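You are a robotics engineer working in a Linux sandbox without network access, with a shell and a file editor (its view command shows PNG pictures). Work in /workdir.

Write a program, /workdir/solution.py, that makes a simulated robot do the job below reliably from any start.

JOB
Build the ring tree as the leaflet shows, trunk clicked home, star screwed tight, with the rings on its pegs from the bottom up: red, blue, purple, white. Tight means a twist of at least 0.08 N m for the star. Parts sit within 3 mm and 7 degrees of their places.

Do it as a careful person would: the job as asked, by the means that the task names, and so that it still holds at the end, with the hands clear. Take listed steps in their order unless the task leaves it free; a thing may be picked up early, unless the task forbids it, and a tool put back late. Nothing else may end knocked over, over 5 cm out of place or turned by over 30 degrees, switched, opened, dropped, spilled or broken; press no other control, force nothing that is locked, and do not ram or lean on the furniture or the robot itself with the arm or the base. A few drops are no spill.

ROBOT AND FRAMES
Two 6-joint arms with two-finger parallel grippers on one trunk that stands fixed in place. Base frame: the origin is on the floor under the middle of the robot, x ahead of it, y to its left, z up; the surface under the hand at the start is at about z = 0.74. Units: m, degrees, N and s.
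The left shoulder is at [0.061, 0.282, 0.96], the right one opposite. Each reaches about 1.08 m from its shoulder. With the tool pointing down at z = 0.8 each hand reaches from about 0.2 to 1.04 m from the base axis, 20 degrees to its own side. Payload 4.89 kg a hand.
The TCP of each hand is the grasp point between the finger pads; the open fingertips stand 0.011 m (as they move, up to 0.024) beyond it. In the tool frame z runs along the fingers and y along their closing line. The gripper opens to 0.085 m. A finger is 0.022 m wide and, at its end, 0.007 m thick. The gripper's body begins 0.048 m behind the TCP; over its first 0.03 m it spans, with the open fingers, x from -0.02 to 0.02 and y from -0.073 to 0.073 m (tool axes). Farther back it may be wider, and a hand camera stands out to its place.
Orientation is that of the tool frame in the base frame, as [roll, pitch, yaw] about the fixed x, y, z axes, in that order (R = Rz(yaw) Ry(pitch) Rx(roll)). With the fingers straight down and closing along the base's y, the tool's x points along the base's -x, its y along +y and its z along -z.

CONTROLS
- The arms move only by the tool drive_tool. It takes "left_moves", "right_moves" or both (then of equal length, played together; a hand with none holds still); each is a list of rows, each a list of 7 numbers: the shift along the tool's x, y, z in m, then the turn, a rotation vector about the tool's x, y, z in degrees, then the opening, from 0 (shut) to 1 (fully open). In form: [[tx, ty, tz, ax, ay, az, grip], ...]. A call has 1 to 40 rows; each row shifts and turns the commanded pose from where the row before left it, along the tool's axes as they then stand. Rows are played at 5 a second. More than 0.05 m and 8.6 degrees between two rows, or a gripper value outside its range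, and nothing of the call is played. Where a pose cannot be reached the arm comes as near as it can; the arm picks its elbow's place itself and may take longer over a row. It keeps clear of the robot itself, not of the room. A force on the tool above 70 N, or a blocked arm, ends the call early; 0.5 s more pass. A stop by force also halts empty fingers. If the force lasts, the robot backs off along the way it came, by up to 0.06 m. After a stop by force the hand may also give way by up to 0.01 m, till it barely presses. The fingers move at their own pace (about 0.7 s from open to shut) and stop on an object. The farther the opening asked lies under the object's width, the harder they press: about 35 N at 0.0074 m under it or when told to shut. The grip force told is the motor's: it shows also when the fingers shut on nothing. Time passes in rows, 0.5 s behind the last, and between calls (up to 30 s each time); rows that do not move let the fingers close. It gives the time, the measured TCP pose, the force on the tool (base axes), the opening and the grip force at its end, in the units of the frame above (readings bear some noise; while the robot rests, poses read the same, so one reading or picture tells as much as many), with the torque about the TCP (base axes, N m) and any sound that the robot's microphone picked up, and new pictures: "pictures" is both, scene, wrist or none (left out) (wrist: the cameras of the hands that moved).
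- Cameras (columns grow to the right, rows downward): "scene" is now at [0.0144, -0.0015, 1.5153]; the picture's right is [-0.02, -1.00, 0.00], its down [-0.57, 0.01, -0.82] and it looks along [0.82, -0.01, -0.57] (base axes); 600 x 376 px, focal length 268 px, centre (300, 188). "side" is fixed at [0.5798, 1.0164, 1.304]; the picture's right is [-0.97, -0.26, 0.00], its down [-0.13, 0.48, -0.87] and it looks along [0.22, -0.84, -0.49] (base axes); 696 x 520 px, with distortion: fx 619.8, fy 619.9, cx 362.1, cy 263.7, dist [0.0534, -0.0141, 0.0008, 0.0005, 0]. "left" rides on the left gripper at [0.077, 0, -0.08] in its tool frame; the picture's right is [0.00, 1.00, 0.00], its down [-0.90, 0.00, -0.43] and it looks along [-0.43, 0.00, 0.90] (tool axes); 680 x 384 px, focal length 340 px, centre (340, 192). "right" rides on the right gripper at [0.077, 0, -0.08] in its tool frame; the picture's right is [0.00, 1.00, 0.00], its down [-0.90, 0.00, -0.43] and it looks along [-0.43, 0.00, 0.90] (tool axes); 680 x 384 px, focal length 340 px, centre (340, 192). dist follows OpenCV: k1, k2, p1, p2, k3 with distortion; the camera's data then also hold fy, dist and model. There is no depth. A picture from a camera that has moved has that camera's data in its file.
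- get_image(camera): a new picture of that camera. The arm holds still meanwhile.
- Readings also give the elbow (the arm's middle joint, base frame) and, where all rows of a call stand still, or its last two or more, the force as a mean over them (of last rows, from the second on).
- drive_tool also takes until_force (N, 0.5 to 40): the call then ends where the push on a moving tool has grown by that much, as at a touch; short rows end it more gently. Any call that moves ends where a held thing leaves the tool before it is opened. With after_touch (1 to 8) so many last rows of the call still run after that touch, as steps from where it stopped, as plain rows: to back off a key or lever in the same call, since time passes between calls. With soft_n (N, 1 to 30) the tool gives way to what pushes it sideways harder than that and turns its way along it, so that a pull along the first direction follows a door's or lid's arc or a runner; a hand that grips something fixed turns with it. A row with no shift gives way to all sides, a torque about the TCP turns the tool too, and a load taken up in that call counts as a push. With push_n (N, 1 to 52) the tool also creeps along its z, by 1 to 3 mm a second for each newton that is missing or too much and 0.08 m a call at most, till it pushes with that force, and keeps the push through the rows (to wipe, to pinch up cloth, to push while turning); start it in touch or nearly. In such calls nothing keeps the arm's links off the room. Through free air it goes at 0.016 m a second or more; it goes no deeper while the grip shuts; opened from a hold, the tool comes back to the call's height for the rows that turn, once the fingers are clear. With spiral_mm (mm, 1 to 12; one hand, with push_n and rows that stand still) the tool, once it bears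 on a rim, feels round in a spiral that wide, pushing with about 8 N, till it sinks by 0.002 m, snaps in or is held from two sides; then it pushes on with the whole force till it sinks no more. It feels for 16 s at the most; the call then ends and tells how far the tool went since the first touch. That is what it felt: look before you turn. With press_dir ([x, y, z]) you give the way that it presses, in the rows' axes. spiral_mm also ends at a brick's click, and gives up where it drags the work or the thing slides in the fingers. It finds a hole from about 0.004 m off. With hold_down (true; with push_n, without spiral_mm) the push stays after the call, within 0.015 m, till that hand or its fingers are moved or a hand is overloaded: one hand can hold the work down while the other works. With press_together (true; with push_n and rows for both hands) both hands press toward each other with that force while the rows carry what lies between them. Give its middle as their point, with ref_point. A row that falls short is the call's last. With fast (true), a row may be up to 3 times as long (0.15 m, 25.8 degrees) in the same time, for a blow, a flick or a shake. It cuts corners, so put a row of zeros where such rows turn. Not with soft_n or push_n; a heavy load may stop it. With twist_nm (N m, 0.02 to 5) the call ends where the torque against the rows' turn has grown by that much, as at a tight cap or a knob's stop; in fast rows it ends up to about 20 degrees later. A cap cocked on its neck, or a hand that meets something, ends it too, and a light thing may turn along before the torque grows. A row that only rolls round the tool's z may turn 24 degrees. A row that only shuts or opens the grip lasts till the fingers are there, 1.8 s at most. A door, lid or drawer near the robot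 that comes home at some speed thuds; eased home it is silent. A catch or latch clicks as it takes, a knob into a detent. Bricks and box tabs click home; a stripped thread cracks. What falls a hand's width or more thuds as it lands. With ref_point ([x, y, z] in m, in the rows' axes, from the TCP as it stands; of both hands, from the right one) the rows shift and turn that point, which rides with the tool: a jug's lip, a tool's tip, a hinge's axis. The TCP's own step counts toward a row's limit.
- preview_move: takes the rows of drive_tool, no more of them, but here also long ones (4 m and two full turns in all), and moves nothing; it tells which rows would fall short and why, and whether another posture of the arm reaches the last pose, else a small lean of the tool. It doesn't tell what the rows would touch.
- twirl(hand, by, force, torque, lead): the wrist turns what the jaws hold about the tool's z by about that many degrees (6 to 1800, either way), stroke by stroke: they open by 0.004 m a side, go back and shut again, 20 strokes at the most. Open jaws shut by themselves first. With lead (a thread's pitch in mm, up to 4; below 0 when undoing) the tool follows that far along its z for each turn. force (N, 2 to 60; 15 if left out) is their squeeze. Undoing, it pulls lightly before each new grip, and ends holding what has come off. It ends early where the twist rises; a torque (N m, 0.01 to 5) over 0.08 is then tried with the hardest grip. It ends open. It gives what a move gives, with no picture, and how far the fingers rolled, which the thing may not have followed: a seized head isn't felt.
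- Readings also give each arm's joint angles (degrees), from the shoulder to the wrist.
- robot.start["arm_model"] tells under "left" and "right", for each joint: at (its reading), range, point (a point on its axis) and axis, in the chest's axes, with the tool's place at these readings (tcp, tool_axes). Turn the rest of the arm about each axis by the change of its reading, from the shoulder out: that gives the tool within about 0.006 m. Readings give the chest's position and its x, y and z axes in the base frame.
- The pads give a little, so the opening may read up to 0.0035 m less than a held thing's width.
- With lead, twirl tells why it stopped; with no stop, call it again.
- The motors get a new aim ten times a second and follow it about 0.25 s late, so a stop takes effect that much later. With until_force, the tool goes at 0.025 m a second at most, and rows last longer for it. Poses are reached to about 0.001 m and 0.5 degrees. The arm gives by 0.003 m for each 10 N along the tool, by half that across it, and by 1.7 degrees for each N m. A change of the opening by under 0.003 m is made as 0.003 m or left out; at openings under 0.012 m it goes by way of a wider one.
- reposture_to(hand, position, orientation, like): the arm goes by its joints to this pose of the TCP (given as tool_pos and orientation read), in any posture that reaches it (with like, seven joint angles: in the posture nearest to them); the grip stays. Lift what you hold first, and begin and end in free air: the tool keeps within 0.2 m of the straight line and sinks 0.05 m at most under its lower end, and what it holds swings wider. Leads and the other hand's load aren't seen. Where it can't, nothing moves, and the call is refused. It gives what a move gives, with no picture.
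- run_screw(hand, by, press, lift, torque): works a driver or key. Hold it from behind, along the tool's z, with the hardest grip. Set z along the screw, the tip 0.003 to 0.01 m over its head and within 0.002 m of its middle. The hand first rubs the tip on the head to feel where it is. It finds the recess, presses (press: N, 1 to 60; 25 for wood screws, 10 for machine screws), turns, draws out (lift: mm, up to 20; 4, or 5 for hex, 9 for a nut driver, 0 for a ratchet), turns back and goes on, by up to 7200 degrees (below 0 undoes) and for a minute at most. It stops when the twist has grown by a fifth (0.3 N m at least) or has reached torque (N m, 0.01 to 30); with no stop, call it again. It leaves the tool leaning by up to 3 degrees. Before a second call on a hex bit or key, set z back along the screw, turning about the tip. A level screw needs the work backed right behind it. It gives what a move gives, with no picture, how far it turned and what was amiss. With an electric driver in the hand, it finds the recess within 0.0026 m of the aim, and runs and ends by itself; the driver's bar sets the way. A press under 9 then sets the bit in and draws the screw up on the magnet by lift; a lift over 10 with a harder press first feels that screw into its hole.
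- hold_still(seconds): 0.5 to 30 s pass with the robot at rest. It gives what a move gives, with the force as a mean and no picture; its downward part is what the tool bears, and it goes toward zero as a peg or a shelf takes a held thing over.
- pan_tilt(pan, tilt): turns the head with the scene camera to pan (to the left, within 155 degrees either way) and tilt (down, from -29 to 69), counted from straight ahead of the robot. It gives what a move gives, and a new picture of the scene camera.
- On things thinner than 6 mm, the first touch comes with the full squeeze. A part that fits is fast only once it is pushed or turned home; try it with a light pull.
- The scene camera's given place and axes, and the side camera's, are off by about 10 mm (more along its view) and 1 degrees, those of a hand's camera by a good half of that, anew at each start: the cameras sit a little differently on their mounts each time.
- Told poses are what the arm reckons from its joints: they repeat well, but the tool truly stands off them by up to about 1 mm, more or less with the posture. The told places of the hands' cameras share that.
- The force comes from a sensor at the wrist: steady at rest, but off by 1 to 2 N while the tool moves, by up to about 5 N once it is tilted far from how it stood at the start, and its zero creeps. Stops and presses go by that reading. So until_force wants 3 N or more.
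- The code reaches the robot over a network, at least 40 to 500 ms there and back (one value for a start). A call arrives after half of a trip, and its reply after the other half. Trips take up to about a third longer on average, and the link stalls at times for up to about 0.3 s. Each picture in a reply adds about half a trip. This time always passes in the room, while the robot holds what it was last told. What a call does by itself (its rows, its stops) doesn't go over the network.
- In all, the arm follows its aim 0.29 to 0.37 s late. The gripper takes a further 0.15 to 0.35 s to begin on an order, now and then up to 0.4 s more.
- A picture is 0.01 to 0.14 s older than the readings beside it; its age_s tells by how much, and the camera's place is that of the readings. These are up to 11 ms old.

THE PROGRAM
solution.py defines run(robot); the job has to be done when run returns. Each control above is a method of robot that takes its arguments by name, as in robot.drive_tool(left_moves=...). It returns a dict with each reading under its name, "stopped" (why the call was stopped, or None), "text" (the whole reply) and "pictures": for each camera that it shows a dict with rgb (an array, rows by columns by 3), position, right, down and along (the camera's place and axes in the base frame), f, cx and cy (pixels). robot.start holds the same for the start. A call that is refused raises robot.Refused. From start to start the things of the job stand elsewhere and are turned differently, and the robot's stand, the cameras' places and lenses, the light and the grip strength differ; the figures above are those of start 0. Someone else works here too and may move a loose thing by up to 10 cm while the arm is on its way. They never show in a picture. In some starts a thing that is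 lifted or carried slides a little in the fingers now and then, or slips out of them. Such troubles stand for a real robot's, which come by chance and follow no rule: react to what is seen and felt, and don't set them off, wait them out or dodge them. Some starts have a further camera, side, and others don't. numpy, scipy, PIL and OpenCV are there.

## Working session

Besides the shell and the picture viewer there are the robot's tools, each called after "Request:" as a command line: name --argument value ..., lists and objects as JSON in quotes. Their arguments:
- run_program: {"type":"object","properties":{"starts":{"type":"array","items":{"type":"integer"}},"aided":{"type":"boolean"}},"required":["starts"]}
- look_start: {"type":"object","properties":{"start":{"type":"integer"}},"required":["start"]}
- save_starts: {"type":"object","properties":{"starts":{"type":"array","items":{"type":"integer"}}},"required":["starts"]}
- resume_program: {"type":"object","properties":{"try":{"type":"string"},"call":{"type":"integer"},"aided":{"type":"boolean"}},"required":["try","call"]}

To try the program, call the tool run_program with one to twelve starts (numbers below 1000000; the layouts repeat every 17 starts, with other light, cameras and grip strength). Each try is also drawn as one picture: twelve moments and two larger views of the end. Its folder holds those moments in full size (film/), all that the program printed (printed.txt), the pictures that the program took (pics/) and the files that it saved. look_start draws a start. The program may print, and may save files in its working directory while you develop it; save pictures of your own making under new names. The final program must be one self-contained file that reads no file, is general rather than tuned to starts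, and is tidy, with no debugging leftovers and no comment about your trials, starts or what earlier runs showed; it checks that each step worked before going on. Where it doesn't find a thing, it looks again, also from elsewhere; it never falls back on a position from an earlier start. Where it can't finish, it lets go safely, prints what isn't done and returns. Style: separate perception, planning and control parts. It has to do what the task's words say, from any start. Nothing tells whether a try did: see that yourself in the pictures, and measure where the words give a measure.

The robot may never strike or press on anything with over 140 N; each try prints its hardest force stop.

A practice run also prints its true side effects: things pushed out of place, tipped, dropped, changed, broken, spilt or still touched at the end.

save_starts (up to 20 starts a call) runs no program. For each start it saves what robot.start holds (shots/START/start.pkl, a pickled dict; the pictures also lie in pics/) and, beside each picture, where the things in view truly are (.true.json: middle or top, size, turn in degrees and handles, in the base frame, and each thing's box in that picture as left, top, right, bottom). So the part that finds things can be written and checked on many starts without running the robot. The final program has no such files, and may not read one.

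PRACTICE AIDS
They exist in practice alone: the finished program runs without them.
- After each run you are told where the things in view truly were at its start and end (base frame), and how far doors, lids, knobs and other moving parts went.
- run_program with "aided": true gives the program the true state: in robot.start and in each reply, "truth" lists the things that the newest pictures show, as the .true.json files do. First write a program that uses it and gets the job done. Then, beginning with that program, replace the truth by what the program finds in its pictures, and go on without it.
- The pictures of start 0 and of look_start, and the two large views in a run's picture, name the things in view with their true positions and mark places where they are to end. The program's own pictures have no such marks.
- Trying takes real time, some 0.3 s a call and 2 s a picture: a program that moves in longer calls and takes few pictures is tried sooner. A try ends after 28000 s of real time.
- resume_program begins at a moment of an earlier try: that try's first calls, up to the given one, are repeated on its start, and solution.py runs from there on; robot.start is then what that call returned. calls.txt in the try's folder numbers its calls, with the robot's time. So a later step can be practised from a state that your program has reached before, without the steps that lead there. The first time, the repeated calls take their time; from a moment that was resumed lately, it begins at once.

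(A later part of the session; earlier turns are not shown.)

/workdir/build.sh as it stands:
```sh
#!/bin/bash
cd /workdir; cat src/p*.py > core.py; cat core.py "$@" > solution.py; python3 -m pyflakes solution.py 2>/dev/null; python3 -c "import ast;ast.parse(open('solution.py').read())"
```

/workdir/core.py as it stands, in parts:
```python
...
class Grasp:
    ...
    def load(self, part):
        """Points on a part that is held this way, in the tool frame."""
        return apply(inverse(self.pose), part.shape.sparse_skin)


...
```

Request:
run_program --starts '[0]' --aided true

```text
start 0: the program ran to its end; ended at 37 s after 344 calls; force stops 0; side effects: none; picture: runs/030_start0/film.png
truly, at the start (base frame, m): tree base middle [0.78, 0.178, 0.765], turned -85.0 degrees; wooden bead middle [0.911, 0.078, 0.753], turned -81.0 degrees; longest bough middle [0.747, 0.473, 0.757], turned 63.0 degrees; red ring middle [0.845, -0.06, 0.745], turned 49.0 degrees; red ring middle [0.834, 0.014, 0.745], turned -19.0 degrees; wooden bead middle [0.741, -0.111, 0.753], turned -74.0 degrees; long bough middle [0.94, 0.244, 0.757], turned 62.0 degrees; blue ring middle [0.649, 0.047, 0.745], turned 132.0 degrees; blue ring middle [0.923, -0.11, 0.745], turned -24.0 degrees; wooden bead middle [0.657, 0.146, 0.753], turned 13.0 degrees; medium bough middle [0.607, 0.441, 0.757], turned -108.0 degrees; purple ring middle [0.593, 0.113, 0.745], turned 79.0 degrees; purple ring middle [0.701, -0.312, 0.745], turned -128.0 degrees; wooden bead middle [0.751, -0.041, 0.753], turned 137.0 degrees; short bough middle [0.892, 0.45, 0.757], turned 104.0 degrees; white ring middle [0.805, -0.112, 0.745], turned -6.0 degrees
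truly, at the end (base frame, m): tree base middle [0.78, 0.178, 0.765], turned -85.0 degrees; wooden bead middle [0.911, 0.078, 0.753], turned -81.0 degrees; longest bough middle [0.747, 0.473, 0.757], turned 63.0 degrees; red ring middle [0.845, -0.06, 0.745], turned 49.0 degrees; red ring middle [0.834, 0.014, 0.745], turned -19.0 degrees; wooden bead middle [0.741, -0.111, 0.753], turned -74.0 degrees; long bough middle [0.94, 0.244, 0.757], turned 62.0 degrees; blue ring middle [0.649, 0.047, 0.745], turned 132.0 degrees; blue ring middle [0.923, -0.11, 0.745], turned -24.0 degrees; wooden bead middle [0.657, 0.146, 0.753], turned 13.0 degrees; medium bough middle [0.607, 0.441, 0.757], turned -108.0 degrees; purple ring middle [0.593, 0.113, 0.745], turned 79.0 degrees; purple ring middle [0.701, -0.312, 0.745], turned -128.0 degrees; wooden bead middle [0.751, -0.041, 0.753], turned 137.0 degrees; short bough middle [0.892, 0.45, 0.757], turned 104.0 degrees; white ring middle [0.805, -0.112, 0.745], turned -6.0 degrees
```

```bash
cd /workdir; ./build.sh dev_log.py; python3 - <<'E'
import pickle,re,collections
from core import *
np.set_printoptions(precision=0,suppress=True,linewidth=200)
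R=pickle.load(open('runs/030_start0/prev.pkl','rb'))
print(R[0][2])
C=collections.Counter(re.sub(r'[\d.]+','#',r[2]['text'].split('\n')[0])[:200] for r in R)
for k,v in C.most_common(8): print(v,k)
E
```

```text
{'stopped': None, 'text': "left hand would fall short: row 12 (row 12: the arm would meet the robot's body; short by 0.003 m and 4.0 degrees; no clear posture reaches the last pose from here; it does with the tool turned by [5.0, 6.0, 13.0] degrees about the base axes)", 'left hand would fall short': "row 12 (row 12: the arm would meet the robot's body; short by 0.003 m and 4.0 degrees; no clear posture reaches the last pose from here; it does with the tool turned by [5.0, 6.0, 13.0] degrees about the base axes)", 'truth': [{'name': 'tree base', 'centre': [0.78, 0.178, 0.765], 'size': [0.14, 0.14, 0.05], 'yaw': -85.0, 'tilt': 0, 'foot_top_z': [0.74, 0.79]}, {'name': 'wooden bead', 'centre': [0.911, 0.078, 0.753], 'size': [0.03, 0.03, 0.026], 'yaw': -81.0, 'tilt': 0, 'foot_top_z': [0.74, 0.766]}, {'name': 'longest bough', 'centre': [0.747, 0.473, 0.757], 'size': [0.24, 0.03, 0.034], 'yaw': 63.0, 'tilt': 0, 'foot_top_z': [0.74, 0.774]}, {'name': 'red ring', 'centre': [0.845, -0.06, 0.745], 'size': [0.023, 0.023, 0.01], 'yaw': 49.0, 'tilt': 0, 'foot_top_z': [0.74, 0.75]}, {'name': 'red ring', 'centre': [0.834, 0.014, 0.745], 'size': [0.023, 0.023, 0.01], 'yaw': -19.0, 'tilt': 0, 'foot_top_z': [0.74, 0.75]}, {'name': 'wooden bead', 'centre': [0.741, -0.111, 0.753], 'size': [0.03, 0.03, 0.026], 'yaw': -74.0, 'tilt': 0, 'foot_top_z': [0.74, 0.766]}, {'name': 'long bough', 'centre': [0.94, 0.244, 0.757], 'size': [0.2, 0.03, 0.034], 'yaw': 62.0, 'tilt': 0, 'foot_top_z': [0.74, 0.774]}, {'name': 'blue ring', 'centre': [0.649, 0.047, 0.745], 'size': [0.023, 0.023, 0.01],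 'yaw': 132.0, 'tilt': 0, 'foot_top_z': [0.74, 0.75]}, {'name': 'blue ring', 'centre': [0.923, -0.11, 0.745], 'size': [0.023, 0.023, 0.01], 'yaw': -24.0, 'tilt': 0, 'foot_top_z': [0.74, 0.75]}, {'name': 'wooden bead', 'centre': [0.657, 0.146, 0.753], 'size': [0.03, 0.03, 0.026], 'yaw': 13.0, 'tilt': 0, 'foot_top_z': [0.74, 0.766]}, {'name': 'medium bough', 'centre': [0.607, 0.441, 0.757], 'size': [0.16, 0.03, 0.034], 'yaw': -108.0, 'tilt': 0, 'foot_top_z': [0.74, 0.774]}, {'name': 'purple ring', 'centre': [0.593, 0.113, 0.745], 'size': [0.023, 0.023, 0.01], 'yaw': 79.0, 'tilt': 0, 'foot_top_z': [0.74, 0.75]}, {'name': 'purple ring', 'centre': [0.701, -0.312, 0.745], 'size': [0.023, 0.023, 0.01], 'yaw': -128.0, 'tilt': 0, 'foot_top_z': [0.74, 0.75]}, {'name': 'wooden bead', 'centre': [0.751, -0.041, 0.753], 'size': [0.03, 0.03, 0.026], 'yaw': 137.0, 'tilt': 0, 'foot_top_z': [0.74, 0.766]}, {'name': 'short bough', 'centre': [0.892, 0.45, 0.757], 'size': [0.12, 0.03, 0.034], 'yaw': 104.0, 'tilt': 0, 'foot_top_z': [0.74, 0.774]}, {'name': 'white ring', 'centre': [0.805, -0.112, 0.745], 'size': [0.023, 0.023, 0.01], 'yaw': -6.0, 'tilt': 0, 'foot_top_z': [0.74, 0.75]}]}
314 every row is in reach
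3 right hand would fall short: row # (row #: the arm would meet the robot's body; short by # m and # degrees; no clear posture reaches the last pose from here; it does with the tool turned by [#, -#, #]
3 right hand would fall short: row #, # (row #: the arm would meet the robot's body; short by # m and # degrees; no clear posture reaches the last pose from here; it does with the tool turned by [-#, -#
3 right hand would fall short: row #, # (row #: the arm would meet the robot's body; short by # m and # degrees; no clear posture reaches the last pose from here; it does with the tool turned by [#, #, 
3 right hand would fall short: row # (row #: the arm would meet the robot's body; short by # m and # degrees; no clear posture reaches the last pose from here; it does with the tool turned by [#, #, -#]
2 left hand would fall short: row #, # (row #: the arm would meet the robot's body; short by # m and # degrees; no clear posture reaches the last pose from here; it does with the tool turned by [-#, -#,
2 left hand would fall short: row # (row #: the arm would meet the robot's body; short by # m and # degrees; no clear posture reaches the last pose from here; it does with the tool turned by [#, -#, -#]
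2 left hand would fall short: row # (row #: the arm would meet the robot's body; short by # m and # degrees; no clear posture reaches the last pose from here; it does with the tool turned by [-#, -#, -#
```

```bash
cd /workdir && wc -l src/p*.py && cat build.sh && cat src/p3_planning.py
```

```text
   342 src/p1_geometry.py
   778 src/p2_perception.py
   274 src/p3_planning.py
   511 src/p4_grasps.py
   136 src/p5_control.py
   555 src/p6_bench.py
   102 src/p7_job.py
  2698 total
#!/bin/bash
cd /workdir; cat src/p*.py > core.py; cat core.py "$@" > solution.py; python3 -m pyflakes solution.py 2>/dev/null; python3 -c "import ast;ast.parse(open('solution.py').read())"


# ======================================================================================
# 3. Planning
# ======================================================================================

# ---- the arms

SIDES = {"left": 1, "right": -1}
UPPER_ARM, FOREARM, WRIST_OFFSET, WRIST_DROP, HAND_LENGTH = 0.425, 0.392, 0.134, 0.1, 0.242
JOINTS_LOW = np.array([-100, -60, 16, -55, 22, -168])
JOINTS_HIGH = np.array([100, 100, 155, 262, 158, 168])
LINK_RADII = np.array([0.06, 0.06, 0.048, 0.045, 0.045, 0.042])


def arm_origin(side):
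    return np.array([0.06, 0.42 * SIDES[side], 0.96])


def arm_at(side, joints):
    """The tool's pose for these joint angles, and the two ends of each link."""
    sign = SIDES[side]
    swing, shoulder, elbow, pitch, yaw, roll = np.radians(joints)
    ahead = np.array([math.cos(swing), -sign * math.sin(swing), 0])
    inward = sign * np.array([ahead[1], -ahead[0], 0])
    slope = shoulder + elbow - pitch
    drop = math.cos(slope) * ahead - math.sin(slope) * UP
    fingers = (-math.sin(slope) * ahead - math.cos(slope) * UP) * math.sin(yaw) + inward * math.cos(yaw)
    x_axis = -drop * math.cos(roll) + sign * np.cross(fingers, drop) * math.sin(roll)
    origin = arm_origin(side)
    at_elbow = origin + UPPER_ARM * (math.sin(shoulder) * ahead + math.cos(shoulder) * UP)
    wrist_1 = at_elbow + FOREARM * (math.sin(shoulder + elbow) * ahead + math.cos(shoulder + elbow) * UP)
    wrist_2 = wrist_1 + WRIST_OFFSET * inward
    wrist_3 = wrist_2 + WRIST_DROP * drop
    links = [(origin + 0.138 * inward, at_elbow + 0.138 * inward), (at_elbow + 0.16 * inward, at_elbow - 0.02 * inward),
             (at_elbow, wrist_1), (wrist_1 - 0.03 * inward, wrist_2), (wrist_2 - 0.03 * drop, wrist_3),
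             (wrist_3 - 0.03 * fingers, wrist_3 + 0.11 * fingers)]
    tool = make_pose(wrist_3 + HAND_LENGTH * fingers, np.c_[x_axis, np.cross(fingers, x_axis), fingers])
    return tool, np.array(links)


def joints_for(side, tool, leeway=0.0):
    """The joint angles that bring the tool there, or None. Leeway lets them come nearer to their limits."""
    sign, fingers = SIDES[side], tool[:3, 2]
    reach = tool[:3, 3] - HAND_LENGTH * fingers - arm_origin(side)
    heading = math.atan2(reach[1], reach[0]) + sign * math.asin(min(1.0, WRIST_OFFSET / math.hypot(*reach[:2])))
    ahead = np.array([math.cos(heading), math.sin(heading), 0])
    slope = math.atan2(-fingers @ ahead, -fingers[2])
    drop = math.cos(slope) * ahead - math.sin(slope) * UP
    out, up = (reach - WRIST_DROP * drop) @ ahead, reach[2] - WRIST_DROP * drop[2]
    cosine = (out ** 2 + up ** 2 - UPPER_ARM ** 2 - FOREARM ** 2) / (2 * UPPER_ARM * FOREARM)
    if abs(cosine) > 1:
        return None
    elbow = math.acos(cosine)
    shoulder = math.atan2(out, up) - math.atan2(FOREARM * math.sin(elbow), UPPER_ARM + FOREARM * cosine)
    yaw = math.acos(min(1.0, max(-1.0, sign * (fingers[0] * ahead[1] - fingers[1] * ahead[0]))))
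    roll = math.atan2(-sign * tool[:3, 1] @ drop, -tool[:3, 0] @ drop)
    joints = np.degrees([-sign * heading, shoulder, elbow, shoulder + elbow - slope, yaw, roll])
    return joints if np.all((joints > JOINTS_LOW - leeway) & (joints < JOINTS_HIGH + leeway)) else None


def reaches_over(side, point):
    """Whether the tool gets to a point with its fingers straight down."""
    return joints_for(side, shift(*point) @ aim(bearing(point - arm_origin(side)), 0)) is not None


def strain(joints):
    """A cost for postures near a stretched elbow, a straight wrist or the end of the roll."""
    return float(ramp(joints[2], 40, 16) + ramp(abs(joints[4] - 90), 40, 68) + ramp(abs(joints[5]), 130, 168)
                 + abs(joints[5]) / 600)


def between(start, end, share):
    """A pose on the straight line from start to end."""
    swing = Rotation.from_matrix(start[:3, :3].T @ end[:3, :3]).as_rotvec()
    return make_pose(start[:3, 3] + share * (end[:3, 3] - start[:3, 3]),
                     start[:3, :3] @ Rotation.from_rotvec(share * swing).as_matrix())


# ---- clearance

GRAZING, TIGHT, ROOMY, AMPLE = 0.001, 0.003, 0.012, 0.03
LEEWAY = 6.0
FINGER_BOXES = 4


@cache
def hand_boxes(opening):
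    """Middles, half sizes and corners of the boxes that make up the hand."""
    boxes = np.array(finger_boxes(opening) + BODY_BOXES)
    corners = np.concatenate([list(itertools.product(*box.T)) for box in boxes])
    return boxes.mean(axis=1), (boxes[:, 1] - boxes[:, 0]) / 2, corners


def gap_to_hand(points, opening, first_box=0):
    """The least distance from points in the tool frame to the hand."""
    middles, halves, corners = hand_boxes(round(opening, 3))
    points = points[np.all((points > corners.min(axis=0) - AMPLE) & (points < corners.max(axis=0) + AMPLE), axis=1)]
    outside = np.maximum(np.abs(points[:, None] - middles[first_box:]) - halves[first_box:], 0)
    return math.sqrt(np.einsum("ijk,ijk->ij", outside, outside).min(initial=AMPLE ** 2))


def gap_to_links(points, radii, links, link_radii):
    along = links[:, 1] - links[:, 0]
    offsets = points[:, None] - links[:, 0]
    shares = np.clip(np.einsum("ijk,jk->ij", offsets, along) / np.sum(along ** 2, axis=1), 0, 1)
    gaps = np.linalg.norm(offsets - shares[..., None] * along, axis=2) - link_radii - np.reshape(radii, (-1, 1))
    return gaps.min(initial=AMPLE)


class Space:
    """The room that one arm has, among the parts, the table, the leaflet and the other arm."""

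    def __init__(self, side, points, leaflet, other_joints=None, floor=TABLE_Z):
        self.side, self.floor = side, floor
        self.to_leaflet = inverse(leaflet @ turn("y", LEAFLET_LEAN))
        self.points = np.concatenate([points, np.zeros((1, 3))])
        self.index = cKDTree(self.points)
        self.coarse = thinned(self.points, 0.012)
        self.other, self.other_radii = np.zeros((0, 3)), np.zeros(0)
        if other_joints is not None:
            links, radii = self._with_hand(*arm_at(other_side(side), other_joints))
            shares = np.linspace(0, 1, 9)[:, None, None]
            self.other = (links[:, 0] + shares * (links[:, 1] - links[:, 0])).reshape(-1, 3)
            self.other_radii = np.tile(radii, len(shares)) + 0.015

    @staticmethod
    def _with_hand(tool, links):
        hand = apply(tool, [(0.02, 0, -0.09), (0, 0, -0.05)])
        return np.concatenate([links, hand[None]]), np.r_[LINK_RADII, 0.085]

    def _gap_to_room(self, points, radii=0.0):
        """The gap to the walls and to the leaflet, which leans back behind the parts."""
        local = apply(self.to_leaflet, points)
        leaflet = np.maximum(-local[:, 0], np.abs(local[:, 1]) - LEAFLET_WIDTH / 2 - 0.025) - 0.004
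        return np.min(np.minimum(leaflet, np.minimum(points[:, 1] - ROOM_Y[0], ROOM_Y[1] - points[:, 1])) - radii)

    def gap(self, joints, opening, load=None, low=False):
        """The least gap round the arm, the hand and its load (points in the tool frame), up to AMPLE.

        With low, the fingers may come down to the table.
        """
        tool, links = arm_at(self.side, joints)
        corners = apply(tool, hand_boxes(round(opening, 3))[2])
        ends, radii = links[2:].reshape(-1, 3), np.repeat(LINK_RADII[2:], 2)
        near = self.points[self.index.query_ball_point(apply(tool, (0.02, 0, -0.05)), 0.15)]
        gaps = [gap_to_hand(apply(inverse(tool), near), opening),
                gap_to_links(self.coarse, 0.006, links[2:], LINK_RADII[2:]),
                gap_to_links(self.other, self.other_radii, *self._with_hand(tool, links)),
                self._gap_to_room(corners), self._gap_to_room(ends, radii),
                np.min(ends[:, 2] - radii) - self.floor - 0.01,
                corners[8 * FINGER_BOXES:, 2].min() - self.floor - 0.003,
                AMPLE if low and corners[:, 2].min() > self.floor + 0.0005 else corners[:, 2].min() - self.floor]
        if load is not None:
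            points = apply(tool, load)
            gaps += [self.index.query(points, distance_upper_bound=AMPLE + 0.002)[0].min() - 0.002,
                     points[:, 2].min() - self.floor, self._gap_to_room(points),
                     np.min(np.linalg.norm(points[::8, None] - self.other, axis=2) - self.other_radii, initial=AMPLE),
                     gap_to_links(points, 0.0, links[:5], LINK_RADII[:5])]
        return float(min(gaps))

    def gap_at(self, tool, opening, load=None, leeway=0.0):
        joints = joints_for(self.side, tool, leeway)
        return -1.0 if joints is None else self.gap(joints, opening, load)

    def gap_along(self, start, end, opening, leeway=0.0, least=TIGHT):
        """The narrowest gap on a straight line, or the first under the least; negative if the arm can't follow."""
        narrowest, previous = AMPLE, None
        for share in np.linspace(0, 1, 2 + int(distance(start, end) / 0.012)):
            joints = joints_for(self.side, between(start, end, share), leeway)
            if joints is None or (previous is not None and np.abs(joints - previous).max() > 30):
                return -1.0
            narrowest, previous = min(narrowest, self.gap(joints, opening, low=True)), joints
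            if narrowest < least:
                break
        return narrowest

    def _draws_clear(self, load, start, end):
        """Whether a load comes no nearer to what it lay beside, and is clear of everything from half way on."""
        gaps = [self.index.query(apply(between(start, end, share), load), distance_upper_bound=ROOMY)[0].min() - 0.002
                for share in np.linspace(0, 1, 11)]
        return min(gaps[:5]) > min(gaps[0] - 0.002, TIGHT) and min(gaps[5:]) > TIGHT

    def way_out(self, tool, opening, leeway=0.0, least=TIGHT, load=None, lengths=(0.07,)):
        """A pose up or back from the tool's, with room to shut the fingers, and the gap on the way there; or None."""
        directions = (UP, UP - tool[:3, 2], -tool[:3, 2])[2 * (abs(tool[2, 1]) > 0.3):]
        for length, direction in itertools.product(lengths, directions):
            end = shift(*(length * unit(direction))) @ tool
            if (self.gap_at(end, opening, load, leeway) >= ROOMY and self.gap_at(end, 0.0, leeway=leeway) >= ROOMY
                    and (load is None or self._draws_clear(load, tool, end))):
                gap = self.gap_along(tool, end, opening, leeway, least)
                if gap >= least:
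                    return end, gap
        return None

    def sees(self, eye, target):
        """Whether nothing stands in the line of sight, but for what is right at the target."""
        line = target + np.arange(0.025, np.linalg.norm(eye - target), 0.004)[:, None] * unit(eye - target)
        return self.index.query(line)[0].min() > 0.01

    # ---- routes through free air

    def _travel(self, a, b):
        """About how far the fastest point of the hand goes between two postures."""
        return float(np.linalg.norm(np.radians(a - b) * (0.8, 0.8, 0.5, 0.3, 0.3, 0.15)))

    def _passable(self, a, b, opening, load, needed):
        length, gone = self._travel(a, b), 0.004
        while gone < length:
            joints = a + gone / length * (b - a)
            gap = self.gap(joints, opening, load)
            if gap < needed(joints):
                return False
            gone += max(0.004, gap / 2)
        return True

    def _waypoints(self, start, goal, tries):
        """Postures to route by: over, short of and behind both ends, then scattered ones between them."""
        ends = [arm_at(self.side, joints)[0] for joints in (start, goal)]
        ends.append(arm_at(self.side, (start + goal) / 2)[0])
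        inward = [unit((arm_origin(self.side) - tool[:3, 3]) * (1, 1, 0)) for tool in ends]
        moves = [(0.05, 0), (0.12, 0.02), (0.2, 0.05), (0.3, 0.08), (0.03, 0.1), (0.15, 0.18), (0.3, 0.22)]
        poses = [shift(*(up * UP + back * toward)) @ tool for tool, toward in zip(ends, inward) for up, back in moves]
        poses += [tool @ shift(z=-back) for tool in ends[:2] for back in (0.04, 0.09)]
        nodes = [joints for joints in (joints_for(self.side, pose) for pose in poses) if joints is not None]
        scatter = np.random.default_rng(tries)
        for _ in range(tries):
            joints = start + scatter.random(6) * (goal - start) + scatter.normal((0, -15, 0, 0, 0, 0), 18)
            nodes.append(np.clip(joints, JOINTS_LOW, JOINTS_HIGH))
        return nodes

    def route(self, start, goal, opening, load=None):
        """The postures to pass, in straight lines of the joints, from start to goal; or None.

        The gap may be narrow only near an end at which it is so, and has to widen from there.
        """
        ends = [(joints, 0.8 * max(0.0, self.gap(joints, opening, load))) for joints in (start, goal)]
        for tries, wide in ((0, 0.02), (0, 0.009), (60, 0.009)):
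            def needed(joints):
                return min(wide, *(gap + 0.06 * self._travel(end, joints) for end, gap in ends))

            nodes = [start, goal] + [joints for joints in self._waypoints(start, goal, tries)
                                     if self.gap(joints, opening, load) >= 0.02]
            queue, came_from = [(0.0, 0.0, 0, 0)], {}
            while queue and 1 not in came_from:
                _, cost, node, parent = heapq.heappop(queue)
                if node in came_from or not self._passable(nodes[parent], nodes[node], opening, load, needed):
                    continue
                came_from[node] = parent
                for following in set(range(len(nodes))) - set(came_from):
                    further = cost + self._travel(nodes[node], nodes[following]) + 0.05
                    heapq.heappush(queue, (further + self._travel(nodes[following], goal), further, following, node))
            if 1 in came_from:
                path = [1]
                while path[-1] != 0:
                    path.append(came_from[path[-1]])
                return [nodes[node] for node in reversed(path)]
        return None


def other_side(side):
    return "right" if side == "left" else "left"


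def viewpoints(space, mount, target, reach, slants, azimuths, load=None):
    """Tool poses from which the camera sees the target from that far, slanted from the vertical; easiest first."""
    options = []
    for slant, azimuth, roll in itertools.product(slants, azimuths, (0, 180)):
        camera = shift(*target) @ aim(azimuth, slant, roll) @ turn("z", 90) @ shift(z=-reach)
        tool = camera @ inverse(mount)
        joints = joints_for(space.side, tool)
        if joints is not None and space.gap(joints, FULL_OPENING, load) >= AMPLE - 1e-6:
            options.append((strain(joints) + abs(180 - lean(tool)) / 90 + 0.1 * slants.index(slant), tool))
    return [tool for _, tool in sorted(options, key=lambda option: option[0])]
```

```bash
cd /workdir && cat src/p5_control.py
```

```text
# ======================================================================================
# 4. Control
# ======================================================================================

class Trouble(Exception):
    """A step didn't work out."""


class Hand:
    """Moves one arm, and keeps track of where it was told to be."""

    MOST_ROWS = 40

    def __init__(self, robot, side):
        self.robot, self.side = robot, side
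        self.reply = robot.start
        self.mount = NOMINAL_MOUNT
        self.reading_error = np.zeros(3)
        self.pose = self.measured_pose
        self.opening = self.width
        self.sounds = []

    @property
    def measured_pose(self):
        rotation = Rotation.from_euler("xyz", self.reply[self.side + "_orientation"], degrees=True)
        return make_pose(self.reply[self.side + "_tool_pos"] - self.reading_error, rotation.as_matrix())

    @property
    def height(self):
        return self.measured_pose[2, 3]

    @property
    def width(self):
        return self.reply[self.side + "_width"]

    @property
    def force(self):
        return np.array(self.reply[self.side + "_ft_force"])

    @property
    def torque(self):
        return np.array(self.reply[self.side + "_ft_torque"])

    @property
    def joints(self):
        return np.delete(self.reply[self.side + "_joint angles"], 2)

    def play(self, poses, **options):
        """Drives the tool through the poses, one to a row; tells why it was stopped, if it was."""
        for first in range(0, len(poses), self.MOST_ROWS):
            rows, pose = [], self.pose
            for following in poses[first:first + self.MOST_ROWS]:
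                step, pose = inverse(pose) @ following, following
                swing = Rotation.from_matrix(step[:3, :3]).as_rotvec(degrees=True)
                rows.append([*map(float, step[:3, 3]), *map(float, swing), min(1.0, self.opening / FULL_OPENING)])
            try:
                self.reply = self.robot.drive_tool(**{self.side + "_moves": rows}, **options)
            except self.robot.Refused as refusal:
                raise Trouble(f"a move of the {self.side} hand was refused: {refusal}") from refusal
            stopped, self.pose = self.reply["stopped"], pose
            self.sounds += str(self.reply.get("heard") or "").replace(",", " ").split()
            if distance(pose, self.measured_pose) > 0.025 and "push_n" not in options:
                stopped = stopped or "the arm fell short"
            if stopped or "push_n" in options or "soft_n" in options:
                self.pose = self.measured_pose
            if stopped:
                return stopped
        return None

    @staticmethod
    def _eased(pose_at, stride):
        """Poses along a curve that start and end gently, with no row longer than the stride."""
        for count in itertools.count(3):
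            poses = [pose_at(share * share * (3 - 2 * share)) for share in np.linspace(0, 1, count + 1)]
            if all(distance(a, b) < stride and angle_between(a, b) < 8 for a, b in zip(poses, poses[1:])):
                return poses[1:]

    def _sweep(self, poses):
        stopped = self.play(poses + poses[-1:])
        if stopped:
            raise Trouble(f"a move of the {self.side} hand was stopped: {stopped}")
        if distance(self.pose, self.measured_pose) > 0.002:
            self.pose = self.measured_pose

    def travel(self, postures, stride):
        """Passes through the postures in free air."""
        poses = []
        for a, b in zip(postures, postures[1:]):
            poses += self._eased(lambda share: arm_at(self.side, a + share * (b - a))[0], stride)
        self._sweep(poses)

    def slide(self, goal, stride=0.02):
        """Goes in a straight line through free air."""
        self._sweep(self._eased(lambda share: between(self.pose, goal, share), stride))

    def feel(self, goal, force, crawl=0.0, stride=0.01, **options):
        """Goes in a straight line, the last stretch at a crawl; tells whether it met that much force."""
        length = max(distance(self.pose, goal), angle_between(self.pose, goal) / 400, 1e-4)
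        crawl = min(crawl, length)
        marks = np.r_[np.linspace(0, length - crawl, 1 + math.ceil((length - crawl) / stride))[1:],
                      np.linspace(length - crawl, length, 1 + math.ceil(crawl / 0.0012))[1:]]
        poses = [between(self.pose, goal, mark / length) for mark in marks]
        return bool(self.play(poses, until_force=force, **options))

    def weigh(self, pose):
        """Takes a small step, rests, and gives the mean force there."""
        self.play([pose] * 4)
        return self.force

    def press(self, force, seconds, **options):
        """Pushes straight down with that force."""
        down = [float(value) for value in -self.pose[2, :3]]
        self.play([self.pose] * round(5 * seconds), push_n=force, press_dir=down, **options)

    def spin(self, centre, degrees, stride, **options):
        """Turns the tool clockwise round a vertical axis; tells why it was stopped, if it was."""
        angles = np.linspace(0, degrees, 1 + math.ceil(abs(degrees) / stride))[1:]
        poses = [shift(*centre) @ turn("z", -angle) @ shift(*-centre) @ self.pose for angle in angles]
        return self.play(poses, **options)

    def roll_to(self, angle):
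        """How far the tool, pointing down, turns clockwise till the wrist stands that far past its middle."""
        return angle + SIDES[self.side] * self.joints[5]

    def grip(self, opening):
        self.opening = max(0.0, opening)
        self.play([self.pose] * 2)

    def look(self):
        """Takes a picture. The camera's place tells the tool's pose more steadily than the readings do."""
        view = View(self.robot.get_image(camera=self.side)["pictures"][self.side], self.width, self.mount)
        self.reading_error = self.reply[self.side + "_tool_pos"] - view.tool[:3, 3]
        self.pose = view.tool
        return view
```

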